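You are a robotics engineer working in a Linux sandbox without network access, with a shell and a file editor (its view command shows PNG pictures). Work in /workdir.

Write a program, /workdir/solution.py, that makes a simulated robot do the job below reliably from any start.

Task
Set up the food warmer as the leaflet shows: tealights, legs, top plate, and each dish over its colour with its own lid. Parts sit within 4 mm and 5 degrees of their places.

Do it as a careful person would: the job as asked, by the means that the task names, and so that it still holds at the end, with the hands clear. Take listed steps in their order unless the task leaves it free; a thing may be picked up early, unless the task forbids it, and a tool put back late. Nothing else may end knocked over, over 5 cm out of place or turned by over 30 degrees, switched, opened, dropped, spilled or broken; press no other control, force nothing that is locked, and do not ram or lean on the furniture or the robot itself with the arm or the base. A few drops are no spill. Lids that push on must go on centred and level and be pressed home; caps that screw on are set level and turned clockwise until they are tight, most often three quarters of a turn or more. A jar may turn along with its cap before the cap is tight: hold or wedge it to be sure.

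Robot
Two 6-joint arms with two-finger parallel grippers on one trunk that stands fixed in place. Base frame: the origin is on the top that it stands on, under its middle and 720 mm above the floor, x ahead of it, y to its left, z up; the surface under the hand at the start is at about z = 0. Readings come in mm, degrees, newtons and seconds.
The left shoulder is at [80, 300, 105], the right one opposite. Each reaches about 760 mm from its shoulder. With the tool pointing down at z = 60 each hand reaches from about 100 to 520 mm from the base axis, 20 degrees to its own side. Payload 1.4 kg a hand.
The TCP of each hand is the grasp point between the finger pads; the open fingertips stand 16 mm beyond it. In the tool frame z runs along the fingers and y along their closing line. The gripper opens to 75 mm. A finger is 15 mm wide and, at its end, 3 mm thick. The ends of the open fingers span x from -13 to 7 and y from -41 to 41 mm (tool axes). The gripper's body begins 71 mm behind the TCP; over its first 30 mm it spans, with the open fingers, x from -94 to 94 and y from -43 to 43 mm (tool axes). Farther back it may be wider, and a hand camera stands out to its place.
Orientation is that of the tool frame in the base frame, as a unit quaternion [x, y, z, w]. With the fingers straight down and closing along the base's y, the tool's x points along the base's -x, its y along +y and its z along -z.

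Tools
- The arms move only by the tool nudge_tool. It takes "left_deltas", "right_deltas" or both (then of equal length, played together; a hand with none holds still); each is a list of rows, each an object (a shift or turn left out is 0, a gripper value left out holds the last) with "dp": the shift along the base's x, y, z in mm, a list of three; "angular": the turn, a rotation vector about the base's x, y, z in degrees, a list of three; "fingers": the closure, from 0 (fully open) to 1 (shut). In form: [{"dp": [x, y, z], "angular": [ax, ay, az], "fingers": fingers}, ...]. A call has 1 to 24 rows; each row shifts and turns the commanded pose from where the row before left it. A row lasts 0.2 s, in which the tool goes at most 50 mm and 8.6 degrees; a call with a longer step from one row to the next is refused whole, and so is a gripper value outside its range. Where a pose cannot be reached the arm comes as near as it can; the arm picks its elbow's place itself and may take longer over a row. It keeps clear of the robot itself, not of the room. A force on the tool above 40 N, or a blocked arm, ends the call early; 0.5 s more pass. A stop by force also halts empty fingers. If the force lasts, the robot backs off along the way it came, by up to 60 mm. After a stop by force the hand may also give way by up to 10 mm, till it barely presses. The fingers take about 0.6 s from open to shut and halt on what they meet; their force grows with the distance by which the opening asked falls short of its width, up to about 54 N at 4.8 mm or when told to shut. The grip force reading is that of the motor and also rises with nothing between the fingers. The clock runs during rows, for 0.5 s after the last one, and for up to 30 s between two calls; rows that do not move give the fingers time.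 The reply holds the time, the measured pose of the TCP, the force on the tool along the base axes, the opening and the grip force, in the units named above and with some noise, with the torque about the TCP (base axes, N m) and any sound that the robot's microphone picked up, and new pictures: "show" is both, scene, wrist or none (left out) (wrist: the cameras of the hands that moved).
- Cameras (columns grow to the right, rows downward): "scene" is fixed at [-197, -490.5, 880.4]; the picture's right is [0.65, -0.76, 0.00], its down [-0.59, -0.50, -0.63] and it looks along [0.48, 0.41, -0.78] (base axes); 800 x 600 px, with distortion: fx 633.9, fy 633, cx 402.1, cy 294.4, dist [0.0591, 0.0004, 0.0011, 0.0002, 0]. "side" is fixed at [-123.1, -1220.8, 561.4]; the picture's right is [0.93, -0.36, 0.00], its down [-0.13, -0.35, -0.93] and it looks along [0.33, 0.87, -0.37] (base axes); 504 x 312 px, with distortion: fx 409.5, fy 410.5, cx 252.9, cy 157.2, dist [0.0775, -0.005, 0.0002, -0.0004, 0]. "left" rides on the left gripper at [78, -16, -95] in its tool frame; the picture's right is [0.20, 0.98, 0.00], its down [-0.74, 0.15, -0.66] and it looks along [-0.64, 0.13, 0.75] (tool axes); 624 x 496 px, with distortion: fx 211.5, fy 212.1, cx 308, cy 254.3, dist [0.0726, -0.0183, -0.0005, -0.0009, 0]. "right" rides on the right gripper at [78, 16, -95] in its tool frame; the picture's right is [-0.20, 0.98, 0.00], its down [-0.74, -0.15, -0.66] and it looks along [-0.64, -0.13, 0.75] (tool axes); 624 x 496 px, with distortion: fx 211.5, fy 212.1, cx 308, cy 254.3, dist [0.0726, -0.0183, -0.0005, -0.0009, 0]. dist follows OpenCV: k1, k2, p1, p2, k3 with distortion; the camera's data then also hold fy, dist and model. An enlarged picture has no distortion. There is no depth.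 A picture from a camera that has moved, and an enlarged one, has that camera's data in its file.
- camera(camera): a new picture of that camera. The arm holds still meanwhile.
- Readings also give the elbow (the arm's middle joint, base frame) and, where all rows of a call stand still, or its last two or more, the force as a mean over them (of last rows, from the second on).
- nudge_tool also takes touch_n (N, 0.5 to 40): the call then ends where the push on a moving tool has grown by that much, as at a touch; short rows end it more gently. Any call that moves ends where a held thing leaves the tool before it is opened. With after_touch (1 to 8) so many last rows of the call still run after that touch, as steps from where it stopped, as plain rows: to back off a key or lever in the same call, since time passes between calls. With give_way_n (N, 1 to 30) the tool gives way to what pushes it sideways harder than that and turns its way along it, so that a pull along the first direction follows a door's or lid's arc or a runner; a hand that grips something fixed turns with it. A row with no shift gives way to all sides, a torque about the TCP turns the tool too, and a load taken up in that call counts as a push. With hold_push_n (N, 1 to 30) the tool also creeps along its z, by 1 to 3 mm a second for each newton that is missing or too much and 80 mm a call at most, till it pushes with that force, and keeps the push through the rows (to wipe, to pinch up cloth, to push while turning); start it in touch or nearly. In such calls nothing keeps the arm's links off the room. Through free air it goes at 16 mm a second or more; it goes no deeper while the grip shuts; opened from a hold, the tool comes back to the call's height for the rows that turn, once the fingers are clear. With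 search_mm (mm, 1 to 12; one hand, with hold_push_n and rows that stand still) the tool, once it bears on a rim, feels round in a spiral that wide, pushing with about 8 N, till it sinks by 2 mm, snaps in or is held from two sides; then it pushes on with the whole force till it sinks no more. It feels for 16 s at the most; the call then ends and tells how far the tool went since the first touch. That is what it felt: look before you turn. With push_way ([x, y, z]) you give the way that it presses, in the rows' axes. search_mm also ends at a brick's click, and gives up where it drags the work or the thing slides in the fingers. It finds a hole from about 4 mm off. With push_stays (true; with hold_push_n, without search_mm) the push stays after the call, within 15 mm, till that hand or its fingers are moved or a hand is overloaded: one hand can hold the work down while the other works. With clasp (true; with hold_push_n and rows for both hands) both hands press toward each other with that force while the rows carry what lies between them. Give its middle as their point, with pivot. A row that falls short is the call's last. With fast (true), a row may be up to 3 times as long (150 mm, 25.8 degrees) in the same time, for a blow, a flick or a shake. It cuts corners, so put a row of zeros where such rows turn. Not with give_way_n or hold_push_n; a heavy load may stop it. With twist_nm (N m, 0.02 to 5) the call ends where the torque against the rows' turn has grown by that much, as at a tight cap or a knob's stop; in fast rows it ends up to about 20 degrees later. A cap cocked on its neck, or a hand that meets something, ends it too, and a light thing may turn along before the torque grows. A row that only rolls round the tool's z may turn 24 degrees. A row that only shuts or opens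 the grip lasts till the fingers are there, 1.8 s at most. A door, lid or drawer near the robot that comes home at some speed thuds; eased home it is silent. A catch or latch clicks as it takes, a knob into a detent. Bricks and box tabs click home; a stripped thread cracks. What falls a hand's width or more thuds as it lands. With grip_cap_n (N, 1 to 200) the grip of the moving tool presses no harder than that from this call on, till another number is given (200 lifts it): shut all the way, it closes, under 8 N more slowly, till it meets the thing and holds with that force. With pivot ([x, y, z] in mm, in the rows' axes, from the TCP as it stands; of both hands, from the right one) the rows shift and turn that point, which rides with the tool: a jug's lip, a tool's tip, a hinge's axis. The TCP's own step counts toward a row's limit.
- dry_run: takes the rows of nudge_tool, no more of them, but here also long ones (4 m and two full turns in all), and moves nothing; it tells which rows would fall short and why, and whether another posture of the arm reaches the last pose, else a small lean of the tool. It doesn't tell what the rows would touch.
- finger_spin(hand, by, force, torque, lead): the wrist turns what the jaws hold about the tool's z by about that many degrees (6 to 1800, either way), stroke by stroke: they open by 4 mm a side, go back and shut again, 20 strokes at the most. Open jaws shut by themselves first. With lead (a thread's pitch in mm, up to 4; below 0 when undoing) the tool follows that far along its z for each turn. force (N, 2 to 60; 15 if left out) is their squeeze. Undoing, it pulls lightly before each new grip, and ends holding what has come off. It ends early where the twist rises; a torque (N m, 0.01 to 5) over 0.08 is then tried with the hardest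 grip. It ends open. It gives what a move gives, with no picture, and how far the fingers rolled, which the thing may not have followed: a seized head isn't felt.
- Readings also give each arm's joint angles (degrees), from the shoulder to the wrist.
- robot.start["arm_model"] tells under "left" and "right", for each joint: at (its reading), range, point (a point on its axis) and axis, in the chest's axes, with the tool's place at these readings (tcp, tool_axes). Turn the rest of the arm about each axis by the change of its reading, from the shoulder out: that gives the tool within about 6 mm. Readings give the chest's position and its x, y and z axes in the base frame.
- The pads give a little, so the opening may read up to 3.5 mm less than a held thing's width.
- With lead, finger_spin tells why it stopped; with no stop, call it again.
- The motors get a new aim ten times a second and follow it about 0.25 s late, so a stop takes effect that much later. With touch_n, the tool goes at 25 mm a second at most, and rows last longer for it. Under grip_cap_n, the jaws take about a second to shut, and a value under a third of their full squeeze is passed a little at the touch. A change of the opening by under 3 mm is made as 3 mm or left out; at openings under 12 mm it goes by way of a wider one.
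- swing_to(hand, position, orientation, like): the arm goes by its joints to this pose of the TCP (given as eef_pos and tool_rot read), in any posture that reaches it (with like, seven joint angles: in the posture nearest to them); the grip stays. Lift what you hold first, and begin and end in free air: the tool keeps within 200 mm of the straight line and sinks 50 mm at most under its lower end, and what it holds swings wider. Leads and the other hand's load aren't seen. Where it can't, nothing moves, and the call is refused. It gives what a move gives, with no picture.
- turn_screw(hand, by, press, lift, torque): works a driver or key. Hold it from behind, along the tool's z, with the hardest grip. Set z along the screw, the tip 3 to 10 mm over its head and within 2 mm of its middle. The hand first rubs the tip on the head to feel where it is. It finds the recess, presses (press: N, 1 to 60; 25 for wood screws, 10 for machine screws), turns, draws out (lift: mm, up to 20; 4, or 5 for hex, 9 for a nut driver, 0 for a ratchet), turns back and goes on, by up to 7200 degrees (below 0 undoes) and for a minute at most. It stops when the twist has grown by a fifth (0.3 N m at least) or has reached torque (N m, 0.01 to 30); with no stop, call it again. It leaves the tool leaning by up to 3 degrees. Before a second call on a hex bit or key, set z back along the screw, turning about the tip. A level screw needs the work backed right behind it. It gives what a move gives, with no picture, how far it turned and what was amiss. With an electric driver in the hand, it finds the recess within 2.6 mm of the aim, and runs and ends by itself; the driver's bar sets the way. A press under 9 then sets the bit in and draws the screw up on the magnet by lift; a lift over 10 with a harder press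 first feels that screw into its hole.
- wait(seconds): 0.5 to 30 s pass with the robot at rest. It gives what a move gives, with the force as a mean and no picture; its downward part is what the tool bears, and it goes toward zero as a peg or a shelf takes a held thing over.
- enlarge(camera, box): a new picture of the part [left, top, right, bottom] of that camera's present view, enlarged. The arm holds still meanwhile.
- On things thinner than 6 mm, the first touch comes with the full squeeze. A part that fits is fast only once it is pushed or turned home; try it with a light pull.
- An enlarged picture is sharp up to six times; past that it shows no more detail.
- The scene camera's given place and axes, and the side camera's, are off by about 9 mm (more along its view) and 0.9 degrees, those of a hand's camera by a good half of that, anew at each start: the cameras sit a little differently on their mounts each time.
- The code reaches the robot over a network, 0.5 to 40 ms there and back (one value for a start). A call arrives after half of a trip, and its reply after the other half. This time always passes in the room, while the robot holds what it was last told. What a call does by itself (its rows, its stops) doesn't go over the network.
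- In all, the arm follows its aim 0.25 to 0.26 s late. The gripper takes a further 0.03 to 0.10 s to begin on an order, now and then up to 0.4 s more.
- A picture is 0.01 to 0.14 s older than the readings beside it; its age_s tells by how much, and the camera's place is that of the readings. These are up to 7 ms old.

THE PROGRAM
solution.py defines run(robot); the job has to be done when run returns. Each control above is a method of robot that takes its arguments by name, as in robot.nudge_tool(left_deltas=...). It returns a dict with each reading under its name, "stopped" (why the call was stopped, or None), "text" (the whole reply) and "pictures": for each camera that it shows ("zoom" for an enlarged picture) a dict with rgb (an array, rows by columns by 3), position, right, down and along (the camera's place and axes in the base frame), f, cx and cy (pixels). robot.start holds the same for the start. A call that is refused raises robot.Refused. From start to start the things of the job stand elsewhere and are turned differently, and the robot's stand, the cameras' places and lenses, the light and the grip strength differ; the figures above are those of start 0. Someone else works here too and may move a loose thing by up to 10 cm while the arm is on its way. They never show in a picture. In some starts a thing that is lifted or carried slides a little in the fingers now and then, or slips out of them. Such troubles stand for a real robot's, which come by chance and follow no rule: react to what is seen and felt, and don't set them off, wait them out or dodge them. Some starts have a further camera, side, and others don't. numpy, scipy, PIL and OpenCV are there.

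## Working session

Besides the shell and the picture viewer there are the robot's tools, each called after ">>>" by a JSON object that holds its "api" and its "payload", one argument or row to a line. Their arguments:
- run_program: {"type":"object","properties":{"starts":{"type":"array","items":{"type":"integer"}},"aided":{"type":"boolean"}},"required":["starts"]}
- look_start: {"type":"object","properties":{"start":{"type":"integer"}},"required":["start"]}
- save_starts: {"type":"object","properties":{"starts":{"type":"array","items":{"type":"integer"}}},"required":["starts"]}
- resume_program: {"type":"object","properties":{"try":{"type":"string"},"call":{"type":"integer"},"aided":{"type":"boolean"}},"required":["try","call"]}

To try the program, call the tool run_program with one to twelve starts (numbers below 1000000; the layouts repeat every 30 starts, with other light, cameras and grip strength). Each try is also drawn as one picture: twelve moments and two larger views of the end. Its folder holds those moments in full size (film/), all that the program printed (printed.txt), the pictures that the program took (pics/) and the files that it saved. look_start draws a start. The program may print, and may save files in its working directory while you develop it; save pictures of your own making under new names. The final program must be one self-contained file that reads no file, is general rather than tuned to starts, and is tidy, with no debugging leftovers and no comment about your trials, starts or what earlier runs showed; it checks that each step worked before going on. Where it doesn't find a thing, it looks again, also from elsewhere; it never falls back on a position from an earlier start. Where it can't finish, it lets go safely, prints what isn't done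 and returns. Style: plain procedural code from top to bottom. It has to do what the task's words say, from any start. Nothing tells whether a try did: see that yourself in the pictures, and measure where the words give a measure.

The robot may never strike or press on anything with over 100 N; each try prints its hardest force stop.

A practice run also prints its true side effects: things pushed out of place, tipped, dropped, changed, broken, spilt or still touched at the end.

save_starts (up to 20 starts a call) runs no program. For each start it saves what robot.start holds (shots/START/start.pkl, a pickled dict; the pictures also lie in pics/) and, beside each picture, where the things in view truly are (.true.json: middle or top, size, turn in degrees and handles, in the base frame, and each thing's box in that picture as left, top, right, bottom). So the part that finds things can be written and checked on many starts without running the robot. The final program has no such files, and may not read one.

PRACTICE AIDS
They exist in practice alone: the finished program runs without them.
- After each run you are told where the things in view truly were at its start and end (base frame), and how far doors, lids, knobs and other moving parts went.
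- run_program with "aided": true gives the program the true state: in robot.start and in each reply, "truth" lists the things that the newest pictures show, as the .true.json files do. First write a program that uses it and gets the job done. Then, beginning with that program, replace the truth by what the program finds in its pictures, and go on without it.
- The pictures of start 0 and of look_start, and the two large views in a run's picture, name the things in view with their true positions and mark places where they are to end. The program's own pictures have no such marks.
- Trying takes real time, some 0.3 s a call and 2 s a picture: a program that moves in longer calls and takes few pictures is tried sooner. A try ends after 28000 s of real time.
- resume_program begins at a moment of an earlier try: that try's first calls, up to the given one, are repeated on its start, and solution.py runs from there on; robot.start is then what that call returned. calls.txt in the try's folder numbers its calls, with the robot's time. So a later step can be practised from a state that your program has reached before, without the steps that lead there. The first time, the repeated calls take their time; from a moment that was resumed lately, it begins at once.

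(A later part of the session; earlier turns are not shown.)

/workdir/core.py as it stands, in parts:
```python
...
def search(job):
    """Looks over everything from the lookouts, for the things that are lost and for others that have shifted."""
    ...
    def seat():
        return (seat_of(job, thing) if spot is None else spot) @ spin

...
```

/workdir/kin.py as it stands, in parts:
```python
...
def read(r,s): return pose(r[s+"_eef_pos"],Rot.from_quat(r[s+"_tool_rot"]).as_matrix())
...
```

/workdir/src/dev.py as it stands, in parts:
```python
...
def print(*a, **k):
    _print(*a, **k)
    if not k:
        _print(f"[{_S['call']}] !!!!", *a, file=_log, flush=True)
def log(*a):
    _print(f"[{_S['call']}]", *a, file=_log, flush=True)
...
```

>>> {"api": "run_program", "payload": {
  "starts": [52,63,64,65,66,67,68,69,70,71,72,73],
  "aided": true
}}

```text
start 52: the program ran to its end; ended at 1136 s after 727 calls; force stops 0; side effects: none; picture: runs/029_start52/film.png
truly, at the start (base frame, mm): warmer leg middle [441.0, 215.0, 53.0], turned 0.0 degrees; warmer leg middle [441.0, 338.0, 53.0], turned 0.0 degrees; top plate middle [406.0, -190.0, 40.0], turned -90.0 degrees; tealight middle [473.0, 40.0, 16.0], turned -90.0 degrees; red dish middle [221.0, 185.0, 27.0], turned -90.0 degrees; red dish lid middle [331.0, -450.0, 29.0], turned -90.0 degrees; tealight middle [473.0, 112.0, 16.0], turned -90.0 degrees; yellow dish middle [346.0, 205.0, 27.0], turned -90.0 degrees; yellow dish lid middle [445.0, -450.0, 29.0], turned -90.0 degrees; tealight middle [371.0, 325.0, 16.0], turned -90.0 degrees; green dish middle [271.0, 315.0, 27.0], turned -90.0 degrees; green dish lid middle [217.0, -450.0, 29.0], turned -90.0 degrees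; warmer base middle [241.0, -190.0, 21.0], turned -90.0 degrees; food warmer leaflet middle [599.0, -115.0, 133.0], turned -90.0 degrees; warmer parts board middle [331.0, -60.0, 10.0], turned -90.0 degrees; blue drying cloth middle [602.0, -497.0, 22.0], its own corners [[544.0, -388.0, 1.0], [603.0, -503.0, 1.0], [513.0, -625.0, 13.0], [666.0, -511.0, 1.0]], 18% lying open
truly, at the end (base frame, mm): warmer leg middle [240.0, -348.0, 66.0], turned -90.0 degrees; warmer leg middle [241.0, -32.0, 66.0], turned 89.0 degrees; top plate middle [241.0, -190.0, 117.0], turned -90.0 degrees; tealight middle [241.0, -288.0, 30.0], turned 114.0 degrees; red dish middle [239.0, -91.0, 86.0], turned -54.0 degrees; red dish lid middle [241.0, -93.0, 119.0], turned -31.0 degrees; tealight middle [241.0, -190.0, 30.0], turned -97.0 degrees; yellow dish middle [239.0, -191.0, 86.0], turned -133.0 degrees; yellow dish lid middle [240.0, -190.0, 119.0], turned 10.0 degrees; tealight middle [240.0, -92.0, 30.0], turned 107.0 degrees; green dish middle [239.0, -290.0, 86.0], turned -146.0 degrees; green dish lid middle [239.0, -290.0, 119.0], turned -55.0 degrees; warmer base middle [241.0, -190.0, 21.0], turned -90.0 degrees; warmer parts board middle [331.0, -60.0, 10.0], turned -90.0 degrees; blue drying cloth middle [602.0, -497.0, 22.0], its own corners [[544.0, -388.0, 1.0], [603.0, -503.0, 1.0], [513.0, -625.0, 13.0], [666.0, -511.0, 1.0]], 18% lying open
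Setback: something is in the hand's way.
Setback: the plate slid in the fingers and has been put back.
Setback: the plate slipped out of the right hand.
The food warmer is set up.

start 63: the program ran to its end; ended at 964 s after 611 calls; force stops 0; side effects: none; picture: runs/029_start63/film.png
truly, at the start (base frame, mm): warmer leg middle [441.0, 215.0, 53.0], turned 0.0 degrees; warmer leg middle [441.0, 338.0, 53.0], turned 0.0 degrees; top plate middle [406.0, -190.0, 40.0], turned -90.0 degrees; tealight middle [473.0, 40.0, 16.0], turned -90.0 degrees; red dish middle [221.0, 185.0, 27.0], turned -90.0 degrees; red dish lid middle [331.0, -450.0, 29.0], turned -90.0 degrees; tealight middle [473.0, 112.0, 16.0], turned -90.0 degrees; yellow dish middle [346.0, 205.0, 27.0], turned -90.0 degrees; yellow dish lid middle [445.0, -450.0, 29.0], turned -90.0 degrees; tealight middle [371.0, 325.0, 16.0], turned -90.0 degrees; green dish middle [271.0, 315.0, 27.0], turned -90.0 degrees; green dish lid middle [217.0, -450.0, 29.0], turned -90.0 degrees; warmer base middle [241.0, -190.0, 21.0], turned -90.0 degrees; warmer parts board middle [331.0, -60.0, 10.0], turned -90.0 degrees; blue drying cloth middle [602.0, -497.0, 22.0], its own corners [[544.0, -388.0, 1.0], [603.0, -503.0, 1.0], [513.0, -625.0, 13.0], [666.0, -511.0, 1.0]], 18% lying open; food warmer leaflet middle [599.0, -60.0, 133.0], turned -90.0 degrees
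truly, at the end (base frame, mm): warmer leg middle [241.0, -348.0, 66.0], turned -90.0 degrees; warmer leg middle [241.0, -32.0, 66.0], turned -90.0 degrees; top plate middle [241.0, -191.0, 117.0], turned -90.0 degrees; tealight middle [241.0, -288.0, 30.0], turned -169.0 degrees; red dish middle [239.0, -93.0, 86.0], turned -162.0 degrees; red dish lid middle [240.0, -92.0, 119.0], turned -35.0 degrees; tealight middle [241.0, -191.0, 30.0], turned -101.0 degrees; yellow dish middle [239.0, -191.0, 86.0], turned -118.0 degrees; yellow dish lid middle [240.0, -191.0, 119.0], turned 12.0 degrees; tealight middle [240.0, -92.0, 30.0], turned 108.0 degrees; green dish middle [240.0, -290.0, 86.0], turned -136.0 degrees; green dish lid middle [241.0, -289.0, 119.0], turned -48.0 degrees; warmer base middle [241.0, -190.0, 21.0], turned -90.0 degrees; blue drying cloth middle [602.0, -497.0, 22.0], its own corners [[544.0, -388.0, 1.0], [603.0, -503.0, 1.0], [513.0, -625.0, 13.0], [666.0, -511.0, 1.0]], 18% lying open; warmer parts board middle [331.0, -60.0, 10.0], turned -90.0 degrees
The food warmer is set up.

start 64: the program ran to its end; ended at 932 s after 591 calls; force stops 0; side effects: none; picture: runs/029_start64/film.png
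truly, at the start (base frame, mm): warmer leg middle [441.0, 215.0, 53.0], turned 0.0 degrees; warmer leg middle [441.0, 338.0, 53.0], turned 0.0 degrees; top plate middle [406.0, -190.0, 40.0], turned -90.0 degrees; tealight middle [473.0, 40.0, 16.0], turned -90.0 degrees; red dish middle [221.0, 185.0, 27.0], turned -90.0 degrees; red dish lid middle [331.0, -450.0, 29.0], turned -90.0 degrees; tealight middle [473.0, 112.0, 16.0], turned -90.0 degrees; yellow dish middle [346.0, 205.0, 27.0], turned -90.0 degrees; yellow dish lid middle [445.0, -450.0, 29.0], turned -90.0 degrees; tealight middle [371.0, 325.0, 16.0], turned -90.0 degrees; green dish middle [271.0, 315.0, 27.0], turned -90.0 degrees; green dish lid middle [217.0, -450.0, 29.0], turned -90.0 degrees; warmer base middle [241.0, -190.0, 21.0], turned -90.0 degrees; warmer parts board middle [331.0, -60.0, 10.0], turned -90.0 degrees; blue drying cloth middle [602.0, -497.0, 22.0], its own corners [[544.0, -388.0, 1.0], [603.0, -503.0, 1.0], [513.0, -625.0, 13.0], [666.0, -511.0, 1.0]], 18% lying open; food warmer leaflet middle [599.0, -60.0, 133.0], turned -90.0 degrees
truly, at the end (base frame, mm): warmer leg middle [241.0, -348.0, 66.0], turned -90.0 degrees; warmer leg middle [241.0, -32.0, 66.0], turned -90.0 degrees; top plate middle [240.0, -189.0, 117.0], turned -90.0 degrees; tealight middle [241.0, -288.0, 30.0], turned -162.0 degrees; red dish middle [239.0, -92.0, 86.0], turned -174.0 degrees; red dish lid middle [240.0, -92.0, 119.0], turned -29.0 degrees; tealight middle [241.0, -190.0, 30.0], turned -111.0 degrees; yellow dish middle [240.0, -190.0, 86.0], turned -112.0 degrees; yellow dish lid middle [241.0, -189.0, 119.0], turned 7.0 degrees; tealight middle [240.0, -93.0, 30.0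], turned 108.0 degrees; green dish middle [241.0, -288.0, 86.0], turned -141.0 degrees; green dish lid middle [242.0, -288.0, 119.0], turned -59.0 degrees; warmer base middle [241.0, -190.0, 21.0], turned -90.0 degrees; blue drying cloth middle [602.0, -497.0, 22.0], its own corners [[544.0, -388.0, 1.0], [603.0, -503.0, 1.0], [513.0, -625.0, 13.0], [666.0, -511.0, 1.0]], 18% lying open; warmer parts board middle [331.0, -60.0, 10.0], turned -90.0 degrees
The food warmer is set up.

start 65: the program ran to its end; ended at 987 s after 617 calls; force stops 0; side effects: none; picture: runs/029_start65/film.png
truly, at the start (base frame, mm): warmer leg middle [441.0, 215.0, 53.0], turned 0.0 degrees; warmer leg middle [441.0, 338.0, 53.0], turned 0.0 degrees; top plate middle [406.0, -190.0, 40.0], turned -90.0 degrees; tealight middle [473.0, 40.0, 16.0], turned -90.0 degrees; red dish middle [221.0, 185.0, 27.0], turned -90.0 degrees; red dish lid middle [331.0, -450.0, 29.0], turned -90.0 degrees; tealight middle [473.0, 112.0, 16.0], turned -90.0 degrees; yellow dish middle [346.0, 205.0, 27.0], turned -90.0 degrees; yellow dish lid middle [445.0, -450.0, 29.0], turned -90.0 degrees; tealight middle [371.0, 325.0, 16.0], turned -90.0 degrees; green dish middle [271.0, 315.0, 27.0], turned -90.0 degrees; green dish lid middle [217.0, -450.0, 29.0], turned -90.0 degrees; warmer base middle [241.0, -190.0, 21.0], turned -90.0 degrees; warmer parts board middle [331.0, -60.0, 10.0], turned -90.0 degrees; blue drying cloth middle [602.0, -497.0, 22.0], its own corners [[544.0, -388.0, 1.0], [603.0, -503.0, 1.0], [513.0, -625.0, 13.0], [666.0, -511.0, 1.0]], 18% lying open; food warmer leaflet middle [605.0, -40.0, 133.0], turned -90.0 degrees
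truly, at the end (base frame, mm): warmer leg middle [241.0, -348.0, 66.0], turned -90.0 degrees; warmer leg middle [241.0, -32.0, 66.0], turned -90.0 degrees; top plate middle [241.0, -190.0, 117.0], turned -90.0 degrees; tealight middle [241.0, -288.0, 30.0], turned -168.0 degrees; red dish middle [240.0, -91.0, 86.0], turned -54.0 degrees; red dish lid middle [241.0, -91.0, 119.0], turned -36.0 degrees; tealight middle [241.0, -190.0, 30.0], turned -96.0 degrees; yellow dish middle [241.0, -190.0, 86.0], turned -123.0 degrees; yellow dish lid middle [241.0, -190.0, 119.0], turned 13.0 degrees; tealight middle [240.0, -92.0, 30.0], turned 108.0 degrees; green dish middle [239.0, -290.0, 86.0], turned -143.0 degrees; green dish lid middle [240.0, -289.0, 119.0], turned -60.0 degrees; warmer base middle [241.0, -190.0, 21.0], turned -90.0 degrees; blue drying cloth middle [602.0, -497.0, 22.0], its own corners [[544.0, -388.0, 1.0], [603.0, -503.0, 1.0], [513.0, -625.0, 13.0], [666.0, -511.0, 1.0]], 18% lying open; warmer parts board middle [331.0, -60.0, 10.0], turned -90.0 degrees
The food warmer is set up.

start 66: the program ran to its end; ended at 996 s after 633 calls; force stops 0; side effects: none; picture: runs/029_start66/film.png
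truly, at the start (base frame, mm): warmer leg middle [441.0, 215.0, 53.0], turned 0.0 degrees; warmer leg middle [441.0, 338.0, 53.0], turned 0.0 degrees; top plate middle [406.0, -190.0, 40.0], turned -90.0 degrees; tealight middle [473.0, 40.0, 16.0], turned -90.0 degrees; red dish middle [221.0, 185.0, 27.0], turned -90.0 degrees; red dish lid middle [331.0, -450.0, 29.0], turned -90.0 degrees; tealight middle [473.0, 112.0, 16.0], turned -90.0 degrees; yellow dish middle [346.0, 205.0, 27.0], turned -90.0 degrees; yellow dish lid middle [445.0, -450.0, 29.0], turned -90.0 degrees; tealight middle [371.0, 325.0, 16.0], turned -90.0 degrees; green dish middle [271.0, 315.0, 27.0], turned -90.0 degrees; green dish lid middle [217.0, -450.0, 29.0], turned -90.0 degrees; warmer base middle [241.0, -190.0, 21.0], turned -90.0 degrees; warmer parts board middle [331.0, -60.0, 10.0], turned -90.0 degrees; blue drying cloth middle [602.0, -497.0, 22.0], its own corners [[544.0, -388.0, 1.0], [603.0, -503.0, 1.0], [513.0, -625.0, 13.0], [666.0, -511.0, 1.0]], 18% lying open; food warmer leaflet middle [599.0, -60.0, 133.0], turned -90.0 degrees
truly, at the end (base frame, mm): warmer leg middle [241.0, -348.0, 66.0], turned -90.0 degrees; warmer leg middle [242.0, -32.0, 66.0], turned -90.0 degrees; top plate middle [241.0, -191.0, 117.0], turned -90.0 degrees; tealight middle [241.0, -288.0, 30.0], turned 120.0 degrees; red dish middle [241.0, -91.0, 86.0], turned -60.0 degrees; red dish lid middle [240.0, -92.0, 119.0], turned -30.0 degrees; tealight middle [241.0, -190.0, 30.0], turned -58.0 degrees; yellow dish middle [239.0, -192.0, 86.0], turned -115.0 degrees; yellow dish lid middle [240.0, -192.0, 119.0], turned 11.0 degrees; tealight middle [241.0, -92.0, 30.0],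 turned 107.0 degrees; green dish middle [241.0, -291.0, 86.0], turned -143.0 degrees; green dish lid middle [242.0, -291.0, 119.0], turned -55.0 degrees; warmer base middle [241.0, -190.0, 21.0], turned -90.0 degrees; warmer parts board middle [331.0, -60.0, 10.0], turned -90.0 degrees; blue drying cloth middle [602.0, -497.0, 22.0], its own corners [[544.0, -388.0, 1.0], [603.0, -503.0, 1.0], [513.0, -625.0, 13.0], [666.0, -511.0, 1.0]], 18% lying open
Setback: the tealight 3 has been moved.
The food warmer is set up.

start 67: the program ran to its end; ended at 1055 s after 655 calls; force stops 0; side effects: none; picture: runs/029_start67/film.png
truly, at the start (base frame, mm): warmer leg middle [441.0, 215.0, 53.0], turned 0.0 degrees; warmer leg middle [441.0, 338.0, 53.0], turned 0.0 degrees; top plate middle [406.0, -190.0, 40.0], turned -90.0 degrees; tealight middle [473.0, 40.0, 16.0], turned -90.0 degrees; red dish middle [221.0, 185.0, 27.0], turned -90.0 degrees; red dish lid middle [331.0, -450.0, 29.0], turned -90.0 degrees; tealight middle [473.0, 112.0, 16.0], turned -90.0 degrees; yellow dish middle [346.0, 205.0, 27.0], turned -90.0 degrees; yellow dish lid middle [445.0, -450.0, 29.0], turned -90.0 degrees; tealight middle [371.0, 325.0, 16.0], turned -90.0 degrees; green dish middle [271.0, 315.0, 27.0], turned -90.0 degrees; green dish lid middle [217.0, -450.0, 29.0], turned -90.0 degrees; warmer base middle [241.0, -190.0, 21.0], turned -90.0 degrees; warmer parts board middle [331.0, -60.0, 10.0], turned -90.0 degrees; food warmer leaflet middle [605.0, -73.0, 133.0], turned -89.0 degrees; blue drying cloth middle [602.0, -497.0, 22.0], its own corners [[544.0, -388.0, 1.0], [603.0, -503.0, 1.0], [513.0, -625.0, 13.0], [666.0, -511.0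, 1.0]], 18% lying open
truly, at the end (base frame, mm): warmer leg middle [241.0, -349.0, 66.0], turned -90.0 degrees; warmer leg middle [241.0, -32.0, 66.0], turned 90.0 degrees; top plate middle [240.0, -191.0, 117.0], turned -90.0 degrees; tealight middle [242.0, -288.0, 30.0], turned 128.0 degrees; red dish middle [240.0, -91.0, 86.0], turned -54.0 degrees; red dish lid middle [240.0, -91.0, 119.0], turned -30.0 degrees; tealight middle [242.0, -190.0, 30.0], turned -54.0 degrees; yellow dish middle [240.0, -192.0, 86.0], turned -124.0 degrees; yellow dish lid middle [241.0, -191.0, 119.0], turned 12.0 degrees; tealight middle [240.0, -92.0, 30.0], turned 107.0 degrees; green dish middle [238.0, -290.0, 86.0], turned -145.0 degrees; green dish lid middle [239.0, -289.0, 119.0], turned -61.0 degrees; warmer base middle [241.0, -190.0, 21.0], turned -90.0 degrees; warmer parts board middle [331.0, -60.0, 10.0], turned -90.0 degrees; blue drying cloth middle [602.0, -497.0, 22.0], its own corners [[544.0, -388.0, 1.0], [603.0, -503.0, 1.0], [513.0, -625.0, 13.0], [666.0, -511.0, 1.0]], 18% lying open
The food warmer is set up.

start 68: the program ran to its end; ended at 1033 s after 682 calls; force stops 0; side effects: none; picture: runs/029_start68/film.png
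truly, at the start (base frame, mm): warmer leg middle [441.0, 215.0, 53.0], turned 0.0 degrees; warmer leg middle [441.0, 338.0, 53.0], turned 0.0 degrees; top plate middle [406.0, -190.0, 40.0], turned -90.0 degrees; tealight middle [473.0, 40.0, 16.0], turned -90.0 degrees; red dish middle [221.0, 185.0, 27.0], turned -90.0 degrees; red dish lid middle [331.0, -450.0, 29.0], turned -90.0 degrees; tealight middle [473.0, 112.0, 16.0], turned -90.0 degrees; yellow dish middle [346.0, 205.0, 27.0], turned -90.0 degrees; yellow dish lid middle [445.0, -450.0, 29.0], turned -90.0 degrees; tealight middle [371.0, 325.0, 16.0], turned -90.0 degrees; green dish middle [271.0, 315.0, 27.0], turned -90.0 degrees; green dish lid middle [217.0, -450.0, 29.0], turned -90.0 degrees; warmer base middle [241.0, -190.0, 21.0], turned -90.0 degrees; warmer parts board middle [331.0, -60.0, 10.0], turned -90.0 degrees; blue drying cloth middle [602.0, -497.0, 22.0], its own corners [[544.0, -388.0, 1.0], [603.0, -503.0, 1.0], [513.0, -625.0, 13.0], [666.0, -511.0, 1.0]], 18% lying open; food warmer leaflet middle [599.0, -60.0, 133.0], turned -90.0 degrees
truly, at the end (base frame, mm): warmer leg middle [242.0, -348.0, 66.0], turned -90.0 degrees; warmer leg middle [241.0, -32.0, 66.0], turned -90.0 degrees; top plate middle [241.0, -190.0, 117.0], turned -90.0 degrees; tealight middle [241.0, -288.0, 30.0], turned -179.0 degrees; red dish middle [240.0, -93.0, 86.0], turned -137.0 degrees; red dish lid middle [240.0, -92.0, 119.0], turned -35.0 degrees; tealight middle [241.0, -190.0, 30.0], turned -4.0 degrees; yellow dish middle [241.0, -191.0, 86.0], turned -126.0 degrees; yellow dish lid middle [242.0, -190.0, 119.0], turned -60.0 degrees; tealight middle [241.0, -92.0, 30.0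], turned 108.0 degrees; green dish middle [240.0, -289.0, 86.0], turned -148.0 degrees; green dish lid middle [240.0, -289.0, 119.0], turned -53.0 degrees; warmer base middle [241.0, -190.0, 21.0], turned -90.0 degrees; warmer parts board middle [331.0, -60.0, 10.0], turned -90.0 degrees; blue drying cloth middle [602.0, -497.0, 22.0], its own corners [[544.0, -388.0, 1.0], [603.0, -503.0, 1.0], [513.0, -625.0, 13.0], [666.0, -511.0, 1.0]], 18% lying open
The food warmer is set up.

start 69: the program ran to its end; ended at 979 s after 616 calls; force stops 0; side effects: none; picture: runs/029_start69/film.png
truly, at the start (base frame, mm): warmer leg middle [441.0, 215.0, 53.0], turned 0.0 degrees; warmer leg middle [441.0, 338.0, 53.0], turned 0.0 degrees; top plate middle [406.0, -190.0, 40.0], turned -90.0 degrees; tealight middle [473.0, 40.0, 16.0], turned -90.0 degrees; red dish middle [221.0, 185.0, 27.0], turned -90.0 degrees; red dish lid middle [331.0, -450.0, 29.0], turned -90.0 degrees; tealight middle [473.0, 112.0, 16.0], turned -90.0 degrees; yellow dish middle [346.0, 205.0, 27.0], turned -90.0 degrees; yellow dish lid middle [445.0, -450.0, 29.0], turned -90.0 degrees; tealight middle [371.0, 325.0, 16.0], turned -90.0 degrees; green dish middle [271.0, 315.0, 27.0], turned -90.0 degrees; green dish lid middle [217.0, -450.0, 29.0], turned -90.0 degrees; warmer base middle [241.0, -190.0, 21.0], turned -90.0 degrees; warmer parts board middle [331.0, -60.0, 10.0], turned -90.0 degrees; blue drying cloth middle [602.0, -497.0, 22.0], its own corners [[544.0, -388.0, 1.0], [603.0, -503.0, 1.0], [513.0, -625.0, 13.0], [666.0, -511.0, 1.0]], 18% lying open; food warmer leaflet middle [599.0, -60.0, 133.0], turned -90.0 degrees
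truly, at the end (base frame, mm): warmer leg middle [241.0, -348.0, 66.0], turned -90.0 degrees; warmer leg middle [241.0, -32.0, 66.0], turned -90.0 degrees; top plate middle [240.0, -190.0, 117.0], turned -90.0 degrees; tealight middle [241.0, -288.0, 30.0], turned 132.0 degrees; red dish middle [241.0, -94.0, 86.0], turned -155.0 degrees; red dish lid middle [241.0, -92.0, 119.0], turned -35.0 degrees; tealight middle [242.0, -190.0, 30.0], turned -102.0 degrees; yellow dish middle [239.0, -191.0, 86.0], turned -114.0 degrees; yellow dish lid middle [241.0, -190.0, 119.0], turned -59.0 degrees; tealight middle [240.0, -92.0, 30.0], turned 109.0 degrees; green dish middle [241.0, -289.0, 86.0], turned -150.0 degrees; green dish lid middle [241.0, -288.0, 119.0], turned -59.0 degrees; warmer base middle [241.0, -190.0, 21.0], turned -90.0 degrees; warmer parts board middle [331.0, -60.0, 10.0], turned -90.0 degrees; blue drying cloth middle [602.0, -497.0, 22.0], its own corners [[544.0, -388.0, 1.0], [603.0, -503.0, 1.0], [513.0, -625.0, 13.0], [666.0, -511.0, 1.0]], 18% lying open
The food warmer is set up.

start 70: the program ran to its end; ended at 1103 s after 733 calls; force stops 0; side effects: none; picture: runs/029_start70/film.png
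truly, at the start (base frame, mm): warmer leg middle [441.0, 215.0, 53.0], turned 0.0 degrees; warmer leg middle [441.0, 338.0, 53.0], turned 0.0 degrees; top plate middle [406.0, -190.0, 40.0], turned -90.0 degrees; tealight middle [473.0, 40.0, 16.0], turned -90.0 degrees; red dish middle [221.0, 185.0, 27.0], turned -90.0 degrees; red dish lid middle [331.0, -450.0, 29.0], turned -90.0 degrees; tealight middle [473.0, 112.0, 16.0], turned -90.0 degrees; yellow dish middle [346.0, 205.0, 27.0], turned -90.0 degrees; yellow dish lid middle [445.0, -450.0, 29.0], turned -90.0 degrees; tealight middle [371.0, 325.0, 16.0], turned -90.0 degrees; green dish middle [271.0, 315.0, 27.0], turned -90.0 degrees; green dish lid middle [217.0, -450.0, 29.0], turned -90.0 degrees; warmer base middle [241.0, -190.0, 21.0], turned -90.0 degrees; warmer parts board middle [331.0, -60.0, 10.0], turned -90.0 degrees; blue drying cloth middle [602.0, -497.0, 22.0], its own corners [[544.0, -388.0, 1.0], [603.0, -503.0, 1.0], [513.0, -625.0, 13.0], [666.0, -511.0, 1.0]], 18% lying open; food warmer leaflet middle [609.0, -54.0, 133.0], turned -90.0 degrees
truly, at the end (base frame, mm): warmer leg middle [241.0, -348.0, 66.0], turned -90.0 degrees; warmer leg middle [241.0, -32.0, 66.0], turned -90.0 degrees; top plate middle [240.0, -190.0, 117.0], turned -90.0 degrees; tealight middle [241.0, -288.0, 30.0], turned 127.0 degrees; red dish middle [241.0, -92.0, 86.0], turned -156.0 degrees; red dish lid middle [242.0, -92.0, 119.0], turned -35.0 degrees; tealight middle [241.0, -191.0, 30.0], turned -71.0 degrees; yellow dish middle [239.0, -191.0, 86.0], turned -131.0 degrees; yellow dish lid middle [241.0, -190.0, 119.0], turned -60.0 degrees; tealight middle [241.0, -92.0, 30.0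], turned 93.0 degrees; green dish middle [241.0, -290.0, 86.0], turned -147.0 degrees; green dish lid middle [240.0, -289.0, 119.0], turned -65.0 degrees; warmer base middle [241.0, -190.0, 21.0], turned -90.0 degrees; warmer parts board middle [331.0, -60.0, 10.0], turned -90.0 degrees; blue drying cloth middle [602.0, -497.0, 22.0], its own corners [[544.0, -388.0, 1.0], [603.0, -503.0, 1.0], [513.0, -625.0, 13.0], [666.0, -511.0, 1.0]], 18% lying open
Setback: something is in the hand's way.
The food warmer is set up.

start 71: the program ran to its end; ended at 963 s after 594 calls; force stops 0; side effects: none; picture: runs/029_start71/film.png
truly, at the start (base frame, mm): warmer leg middle [441.0, 215.0, 53.0], turned 0.0 degrees; warmer leg middle [441.0, 338.0, 53.0], turned 0.0 degrees; top plate middle [406.0, -190.0, 40.0], turned -90.0 degrees; tealight middle [473.0, 40.0, 16.0], turned -90.0 degrees; red dish middle [221.0, 185.0, 27.0], turned -90.0 degrees; red dish lid middle [331.0, -450.0, 29.0], turned -90.0 degrees; tealight middle [473.0, 112.0, 16.0], turned -90.0 degrees; yellow dish middle [346.0, 205.0, 27.0], turned -90.0 degrees; yellow dish lid middle [445.0, -450.0, 29.0], turned -90.0 degrees; tealight middle [371.0, 325.0, 16.0], turned -90.0 degrees; green dish middle [271.0, 315.0, 27.0], turned -90.0 degrees; green dish lid middle [217.0, -450.0, 29.0], turned -90.0 degrees; warmer base middle [241.0, -190.0, 21.0], turned -90.0 degrees; warmer parts board middle [331.0, -60.0, 10.0], turned -90.0 degrees; blue drying cloth middle [602.0, -497.0, 22.0], its own corners [[544.0, -388.0, 1.0], [603.0, -503.0, 1.0], [513.0, -625.0, 13.0], [666.0, -511.0, 1.0]], 18% lying open; food warmer leaflet middle [599.0, -56.0, 133.0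], turned -90.0 degrees
truly, at the end (base frame, mm): warmer leg middle [241.0, -348.0, 66.0], turned -90.0 degrees; warmer leg middle [241.0, -32.0, 66.0], turned -90.0 degrees; top plate middle [241.0, -191.0, 117.0], turned -90.0 degrees; tealight middle [240.0, -288.0, 30.0], turned 108.0 degrees; red dish middle [241.0, -91.0, 86.0], turned -60.0 degrees; red dish lid middle [241.0, -91.0, 119.0], turned -35.0 degrees; tealight middle [241.0, -190.0, 30.0], turned -95.0 degrees; yellow dish middle [239.0, -192.0, 86.0], turned -119.0 degrees; yellow dish lid middle [240.0, -191.0, 119.0], turned 6.0 degrees; tealight middle [240.0, -92.0, 30.0], turned 108.0 degrees; green dish middle [240.0, -289.0, 86.0], turned -141.0 degrees; green dish lid middle [241.0, -289.0, 119.0], turned -53.0 degrees; warmer base middle [241.0, -190.0, 21.0], turned -90.0 degrees; blue drying cloth middle [602.0, -497.0, 22.0], its own corners [[544.0, -388.0, 1.0], [603.0, -503.0, 1.0], [513.0, -625.0, 13.0], [666.0, -511.0, 1.0]], 18% lying open; warmer parts board middle [331.0, -60.0, 10.0], turned -90.0 degrees
The food warmer is set up.

start 72: the program ran to its end; ended at 1069 s after 680 calls; force stops 0; side effects: none; picture: runs/029_start72/film.png
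truly, at the start (base frame, mm): warmer leg middle [441.0, 215.0, 53.0], turned 0.0 degrees; warmer leg middle [441.0, 338.0, 53.0], turned 0.0 degrees; top plate middle [406.0, -190.0, 40.0], turned -90.0 degrees; tealight middle [473.0, 40.0, 16.0], turned -90.0 degrees; red dish middle [221.0, 185.0, 27.0], turned -90.0 degrees; red dish lid middle [331.0, -450.0, 29.0], turned -90.0 degrees; tealight middle [473.0, 112.0, 16.0], turned -90.0 degrees; yellow dish middle [346.0, 205.0, 27.0], turned -90.0 degrees; yellow dish lid middle [445.0, -450.0, 29.0], turned -90.0 degrees; tealight middle [371.0, 325.0, 16.0], turned -90.0 degrees; green dish middle [271.0, 315.0, 27.0], turned -90.0 degrees; green dish lid middle [217.0, -450.0, 29.0], turned -90.0 degrees; warmer base middle [241.0, -190.0, 21.0], turned -90.0 degrees; warmer parts board middle [331.0, -60.0, 10.0], turned -90.0 degrees; blue drying cloth middle [602.0, -497.0, 22.0], its own corners [[544.0, -388.0, 1.0], [603.0, -503.0, 1.0], [513.0, -625.0, 13.0], [666.0, -511.0, 1.0]], 18% lying open; food warmer leaflet middle [599.0, -60.0, 133.0], turned -90.0 degrees
truly, at the end (base frame, mm): warmer leg middle [241.0, -348.0, 66.0], turned -90.0 degrees; warmer leg middle [241.0, -32.0, 66.0], turned 90.0 degrees; top plate middle [240.0, -190.0, 117.0], turned -90.0 degrees; tealight middle [241.0, -288.0, 30.0], turned 120.0 degrees; red dish middle [238.0, -90.0, 86.0], turned -54.0 degrees; red dish lid middle [238.0, -91.0, 119.0], turned -31.0 degrees; tealight middle [241.0, -190.0, 30.0], turned -91.0 degrees; yellow dish middle [239.0, -192.0, 86.0], turned -138.0 degrees; yellow dish lid middle [241.0, -191.0, 119.0], turned 11.0 degrees; tealight middle [240.0, -92.0, 30.0],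 turned 107.0 degrees; green dish middle [239.0, -291.0, 86.0], turned -137.0 degrees; green dish lid middle [238.0, -290.0, 119.0], turned -48.0 degrees; warmer base middle [241.0, -190.0, 21.0], turned -90.0 degrees; blue drying cloth middle [602.0, -497.0, 22.0], its own corners [[544.0, -388.0, 1.0], [603.0, -503.0, 1.0], [513.0, -625.0, 13.0], [666.0, -511.0, 1.0]], 18% lying open; warmer parts board middle [331.0, -60.0, 10.0], turned -90.0 degrees
The food warmer is set up.

start 73: the program ran to its end; ended at 1023 s after 629 calls; force stops 0; side effects: none; picture: runs/029_start73/film.png
truly, at the start (base frame, mm): warmer leg middle [441.0, 215.0, 53.0], turned 0.0 degrees; warmer leg middle [441.0, 338.0, 53.0], turned 0.0 degrees; top plate middle [406.0, -190.0, 40.0], turned -90.0 degrees; tealight middle [473.0, 40.0, 16.0], turned -90.0 degrees; red dish middle [221.0, 185.0, 27.0], turned -90.0 degrees; red dish lid middle [331.0, -450.0, 29.0], turned -90.0 degrees; tealight middle [473.0, 112.0, 16.0], turned -90.0 degrees; yellow dish middle [346.0, 205.0, 27.0], turned -90.0 degrees; yellow dish lid middle [445.0, -450.0, 29.0], turned -90.0 degrees; tealight middle [371.0, 325.0, 16.0], turned -90.0 degrees; green dish middle [271.0, 315.0, 27.0], turned -90.0 degrees; green dish lid middle [217.0, -450.0, 29.0], turned -90.0 degrees; warmer base middle [241.0, -190.0, 21.0], turned -90.0 degrees; warmer parts board middle [331.0, -60.0, 10.0], turned -90.0 degrees; blue drying cloth middle [602.0, -497.0, 22.0], its own corners [[544.0, -388.0, 1.0], [603.0, -503.0, 1.0], [513.0, -625.0, 13.0], [666.0, -511.0, 1.0]], 18% lying open; food warmer leaflet middle [605.0, -36.0, 133.0], turned -89.0 degrees
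truly, at the end (base frame, mm): warmer leg middle [241.0, -348.0, 66.0], turned -90.0 degrees; warmer leg middle [241.0, -32.0, 66.0], turned -90.0 degrees; top plate middle [240.0, -190.0, 117.0], turned -90.0 degrees; tealight middle [241.0, -287.0, 30.0], turned -149.0 degrees; red dish middle [240.0, -90.0, 86.0], turned -72.0 degrees; red dish lid middle [239.0, -91.0, 119.0], turned -35.0 degrees; tealight middle [241.0, -191.0, 30.0], turned -83.0 degrees; yellow dish middle [241.0, -192.0, 86.0], turned -121.0 degrees; yellow dish lid middle [241.0, -190.0, 119.0], turned 7.0 degrees; tealight middle [241.0, -92.0, 30.0], turned 108.0 degrees; green dish middle [239.0, -290.0, 86.0], turned -142.0 degrees; green dish lid middle [241.0, -290.0, 119.0], turned -47.0 degrees; warmer base middle [241.0, -190.0, 21.0], turned -90.0 degrees; warmer parts board middle [331.0, -60.0, 10.0], turned -90.0 degrees; blue drying cloth middle [602.0, -497.0, 22.0], its own corners [[544.0, -388.0, 1.0], [603.0, -503.0, 1.0], [513.0, -625.0, 13.0], [666.0, -511.0, 1.0]], 18% lying open
The food warmer is set up.
```

```bash
cd /workdir && cp -r src src_v6 && python3 fin.py 029 && cat > t39.py <<'E'
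"""Dish: where it is before release, after release, and at the end, in the frame of the grip."""
import re,sys,glob,numpy as np
np.set_printoptions(precision=1,suppress=True,linewidth=200)
Y={'red':-92,'yellow':-190,'green':-288};R=[]
for pre in sys.argv[1:]:
  for d in sorted(glob.glob(f'runs/{pre}*')):
    L=open(d+'/log.txt').read().split('\n');seat=None
    for i,l in enumerate(L):
        m=re.search(r'PUT_DOWN (\w+) dish seat \[(.*?)\]',l)
        if m: seat=np.array(m[2].split(),float);continue
        if 'PUT_DOWN' in l: seat=None
        m=re.search(r'LET_GO (\w+) dish \[(.*?)\] yaw (\S+) tilt (\S+) (\w+) at \[(.*?)\] lean (\S+)',l)
        if m and seat is not None:
            p=np.array(m[2].split(),float);h=np.array(m[6].split(),float);u=(h-p)[:2];u/=np.linalg.norm(u);A=np.array([u,[-u[1],u[0]]])
            t=next(x for x in L[i:] if f'look {m[1]} dish' in x);est=np.array(re.search(r'dish \[(.*?)\]',t)[1].split(),float)
            tt=re.search(r'TRUE \[(.*?), (.*?)\]',t)
            if not tt: continue
            true=np.array([float(tt[1])-241,float(tt[2])-Y[m[1]]])
            R.append((d[-2:],m[1][0],m[5][0],np.degrees(np.arctan2(u[1],u[0])),A@(p-seat)[:2],p[2]-seat[2],float(m[4]),float(m[7]),A@(est-seat)[:2],A@true,true,(est-seat)[:2]))
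for r in R: print(*r[:3],f'{r[3]:.0f}','rel',r[4],f'z{r[5]:.1f} t{r[6]} lean{r[7]:.0f}','est',r[8],'true',r[9],'xy',r[10])
for k in (4,8,9,10,11): A=np.array([r[k] for r in R]);print(k,A.mean(0),A.std(0))
E
python3 t39.py 029
```

```text
runs/029_start66 [241.0, -190.0, 21.0] ['green dish 3.0 z86.0 t0', 'green dish lid 3.2 z119.0 t0']
runs/029_start67 [241.0, -190.0, 21.0] ['green dish 3.6 z86.0 t0']
runs/029_start72 [241.0, -190.0, 21.0] ['red dish 3.6 z86.0 t0', 'red dish lid 3.2 z119.0 t0', 'green dish 3.6 z86.0 t0', 'green dish lid 3.6 z119.0 t0']
leg 24 [0. 1. 1. 1.]
plate 12 [1.  1.4 1.4 1.4]
tealight 36 [0.  1.  1.  1.4]
dish 36 [2.2 2.9 3.6 3.6]
lid 36 [1.  2.5 3.2 3.6]
52 r r -58 rel [-0.3 -0.6] z12.3 t0.9 lean7 est [-0.8  0.1] true [-1.4 -0.3] xy [-1.  1.]
52 y r 152 rel [0.5 0.5] z12.9 t0.6 lean6 est [1.  1.3] true [1.3 1.8] xy [-2. -1.]
52 g r 163 rel [ 0.7 -0.4] z11.9 t0.3 lean7 est [0.1 1.3] true [1.3 2.5] xy [-2. -2.]
63 r l 148 rel [-0.3  0.1] z12.7 t0.5 lean8 est [0.4 0.6] true [0.8 0.5] xy [-1.  0.]
63 y r 160 rel [1.6 0.6] z15.8 t0.4 lean7 est [1.1 1.6] true [0.6 1.3] xy [-1. -1.]
63 g r 165 rel [ 0.5 -0.6] z13.0 t1.0 lean8 est [0.2 0.8] true [0.5 2.2] xy [-1. -2.]
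64 r l 141 rel [-0.6 -1. ] z13.5 t0.4 lean6 est [-0.2 -0.1] true [0.8 0.6] xy [-1.  0.]
64 y r 165 rel [1.1 0.8] z12.8 t0.7 lean7 est [0.7 1.5] true [1.  0.3] xy [-1.  0.]
64 g r 159 rel [ 0.7 -0.6] z13.8 t0.9 lean8 est [-0.7  0.2] true [0. 0.] xy [0. 0.]
65 r r -62 rel [0.2 0.1] z11.7 t0.2 lean7 est [-0.3  0.4] true [-0.9  0.5] xy [0. 1.]
65 y r 152 rel [ 1.3 -0.3] z12.0 t0.3 lean7 est [0.6 0.4] true [0. 0.] xy [0. 0.]
65 g r 164 rel [0.6 1.5] z13.8 t0.5 lean8 est [0.9 2.1] true [0.4 2.2] xy [-1. -2.]
66 r r -70 rel [-0.   0.8] z14.9 t0.9 lean7 est [-1.   0.5] true [-0.9  0.3] xy [0. 1.]
66 y r 162 rel [1.2 1. ] z10.7 t0.2 lean7 est [1.1 1.7] true [1.3 2.5] xy [-2. -2.]
66 g r 155 rel [-0.7  0.8] z12.8 t0.8 lean9 est [-1.4  1.4] true [-0.8  1.8] xy [ 0. -2.]
67 r r -61 rel [-1.   0.4] z10.6 t0.6 lean7 est [-1.4  0.3] true [-1.4 -0.4] xy [-1.  1.]
67 y r 153 rel [0.6 0.3] z14.4 t0.5 lean7 est [0.4 1.3] true [0.4 1.3] xy [-1. -1.]
67 g r 157 rel [0.7 0.5] z12.0 t1.1 lean8 est [1.  1.5] true [2. 3.] xy [-3. -2.]
68 r r -173 rel [-0.3 -0.2] z11.7 t0.5 lean8 est [-0.1  1. ] true [0.3 2. ] xy [ 0. -2.]
68 y r 159 rel [ 0.5 -1. ] z12.3 t0.7 lean8 est [-0.1  0.5] true [-0.4  0.9] xy [ 0. -1.]
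68 g r 154 rel [ 0.4 -0.2] z13.8 t1.0 lean8 est [0.  1.1] true [0.5 1.3] xy [-1. -1.]
69 r r 170 rel [-0.7  0.9] z11.3 t0.4 lean7 est [-0.6  1.3] true [-0.2  1. ] xy [ 0. -1.]
69 y r 156 rel [0.6 0.2] z13.0 t0.2 lean7 est [0.3 0.8] true [1.4 1.7] xy [-2. -1.]
69 g r 151 rel [-0.2  0.2] z12.6 t0.4 lean8 est [-0.9  0.2] true [-0.5  0.9] xy [ 0. -1.]
70 r r 171 rel [ 0.2 -1. ] z12.3 t0.6 lean7 est [-1.1  0.3] true [0. 0.] xy [0. 0.]
70 y r 153 rel [-0.   0.1] z15.0 t0.3 lean9 est [-0.2  1.2] true [0.9 2.7] xy [-2. -2.]
70 g r 153 rel [-0.7 -0.4] z12.4 t0.9 lean9 est [-1.8  0.9] true [-0.9  1.8] xy [ 0. -2.]
71 r r -68 rel [-0.2 -0.1] z14.3 t0.5 lean7 est [-1.   0.3] true [-0.9  0.4] xy [0. 1.]
71 y r 162 rel [ 0.6 -0.1] z16.2 t0.9 lean7 est [0.6 1.1] true [1.6 1.6] xy [-2. -1.]
71 g r 165 rel [-0.7 -0.5] z14.4 t0.7 lean8 est [-0.5  0.3] true [0.7 1.2] xy [-1. -1.]
72 r r -56 rel [-0.9  0.1] z8.4 t0.6 lean7 est [-1.3 -0.2] true [-1.9 -1.1] xy [-2.  1.]
72 y r 153 rel [1.2 0.1] z13.4 t0.5 lean8 est [0.  1.7] true [0.9 2.7] xy [-2. -2.]
72 g r 162 rel [0.3 1.3] z12.0 t0.7 lean8 est [-0.1  2.2] true [1.  3.5] xy [-2. -3.]
73 r r -80 rel [-0.3  1. ] z14.3 t0.3 lean7 est [-1.4  0.8] true [-0.8  1.2] xy [1. 1.]
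73 y r 152 rel [0.7 0.8] z14.2 t0.2 lean9 est [-0.3  1.1] true [-0.5  0.9] xy [ 0. -1.]
73 g r 159 rel [-0.4 -0.1] z14.8 t0.9 lean8 est [0.2 1.2] true [1.2 2.6] xy [-2. -2.]
4 [0.2 0.1] [0.7 0.6]
8 [-0.2  0.9] [0.8 0.6]
9 [0.2 1.3] [1.  1.1]
10 [-0.9 -0.8] [0.9 1.2]
11 [-0.3 -0.6] [0.7 0.9]
```

```bash
cd /workdir && cat > t40.py <<'E'
"""Dish: hover estimate against truth, and release shift, by grip."""
import re,sys,glob,numpy as np,collections
np.set_printoptions(precision=1,suppress=True,linewidth=200)
Y={'red':-92,'yellow':-190,'green':-288};G=collections.defaultdict(list)
vec=lambda s:np.array(s.split(),float)
for pre in sys.argv[1:]:
  for d in sorted(glob.glob(f'runs/{pre}*')):
    try:L=open(d+'/log.txt').read().split('\n')
    except: continue
    seat=None
    for i,l in enumerate(L):
        m=re.search(r'PUT_DOWN (\w+) dish seat \[(.*?)\]',l)
        if m: seat=vec(m[2]);continue
        if 'PUT_DOWN' in l: seat=None
        m=re.search(r'LET_GO (\w+) dish \[(.*?)\] yaw (\S+) tilt (\S+) (\w+) at \[(.*?)\] lean (\S+)',l)
        if m and seat is not None:
            p=vec(m[2]);h=vec(m[6]);yaw=np.radians(float(m[3]));f=np.array([np.cos(yaw),np.sin(yaw)]);s=np.array([-f[1],f[0]]);sign=np.sign((h-p)[:2]@s);A=np.array([f,s*sign])
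            def at(t):
                tt=re.search(r'TRUE \[(.*?), (.*?)\]',t)
                return vec(re.search(r'dish \[(.*?)\]',t)[1])[:2],np.array([float(tt[1])-241,float(tt[2])-Y[m[1]]]) if tt else None
            e1,t1=at(next(x for x in L[i:] if f'look {m[1]} dish' in x));e0,t0=at(next(x for x in L[i::-1] if f'look {m[1]} dish' in x))
            if t0 is None or t1 is None or np.linalg.norm(t1)>6: continue
            pl=next((x for x in L[i:] if 'look plate' in x),'');pt=re.search(r'TRUE \[(.*?), (.*?)\]',pl);pe=re.search(r'plate \[(.*?)\]',pl)
            G[m[5][0],int(sign)].append(np.r_[A@(t0-(e0-seat[:2])),A@(p[:2]-seat[:2]),A@(e1-p[:2]),A@(t1-(e1-seat[:2])),A@t1,np.linalg.norm(t1),p[2]-seat[2]])
print('            hover true-est | rel | shift est | after true-est | true (forward, toward grip) | norm, z')
for k,v in G.items(): v=np.array(v);print(k,len(v),'mean',v.mean(0),'\n           sd  ',v.std(0),'max',v[:,10].max().round(1))
E
python3 t40.py 029; python3 t40.py 024 025; python3 t40.py 020 022
```

```text
            hover true-est | rel | shift est | after true-est | true (forward, toward grip) | norm, z
('r', -1) 7 mean [-0.7  0.4  0.3 -0.3  0.2 -0.6 -0.2 -0.2  0.2 -1.2  1.4 12.4] 
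           sd   [0.7 0.6 0.5 0.4 0.4 0.3 0.4 0.4 0.6 0.5 0.4 2.2] max 2.2
('r', 1) 27 mean [-0.9  0.8 -0.2  0.4 -0.9 -0.5 -0.6  0.4 -1.7  0.3  1.8 13.2] 
           sd   [0.6 0.9 0.7 0.6 0.4 0.5 0.7 0.5 1.  0.7 1.  1.3] max 3.6
('l', -1) 2 mean [ 0.4  1.  -0.4 -0.5  0.6  0.7  0.2  0.7  0.4  0.9  1.  13.1] 
           sd   [0.1 0.1 0.5 0.2 0.2 0.1 0.4 0.3 0.  0.  0.  0.4] max 1.0
            hover true-est | rel | shift est | after true-est | true (forward, toward grip) | norm, z
('r', -1) 18 mean [-0.7  0.   0.9  0.2  0.1 -1.1 -0.4  0.1  0.6 -0.8  1.4 12.6] 
           sd   [0.6 0.5 0.6 0.7 0.5 0.6 0.4 0.4 0.8 0.9 0.8 1.6] max 2.8
('r', 1) 45 mean [-0.8  0.8 -0.1  0.3 -0.8 -0.8 -0.4  0.2 -1.3 -0.3  1.8 13.4] 
           sd   [0.7 0.8 0.7 0.7 0.3 0.8 0.5 0.5 0.8 1.  0.6 1.6] max 3.2
('l', -1) 3 mean [ 0.5  0.5 -1.5 -0.8 -0.1 -0.6 -0.4  0.8 -2.  -0.6  2.2 12.6] 
           sd   [0.1 0.6 1.  0.6 0.3 0.4 0.8 0.4 0.2 0.6 0.  1.4] max 2.2
            hover true-est | rel | shift est | after true-est | true (forward, toward grip) | norm, z
('r', -1) 9 mean [-0.5  0.1  0.8  0.3  0.  -0.6 -0.1 -0.1  0.7 -0.4  1.2  5.5] 
           sd   [0.5 0.3 0.5 0.4 0.3 0.6 0.5 0.4 0.8 0.6 0.4 1.2] max 2.2
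('r', 1) 51 mean [-0.7  1.1 -0.1  0.  -0.9 -0.1 -0.5  0.4 -1.4  0.3  1.7  6.5] 
           sd   [0.7 0.7 0.7 0.6 0.4 0.6 0.6 0.6 0.8 0.8 0.7 1.2] max 3.2
('l', -1) 5 mean [ 0.6  0.4 -1.1 -0.7  0.2  0.2 -0.5  0.7 -1.4  0.2  1.5  6.2] 
           sd   [0.6 0.7 0.7 0.8 0.7 0.6 0.5 0.6 0.7 0.6 0.7 0.9] max 2.8
```

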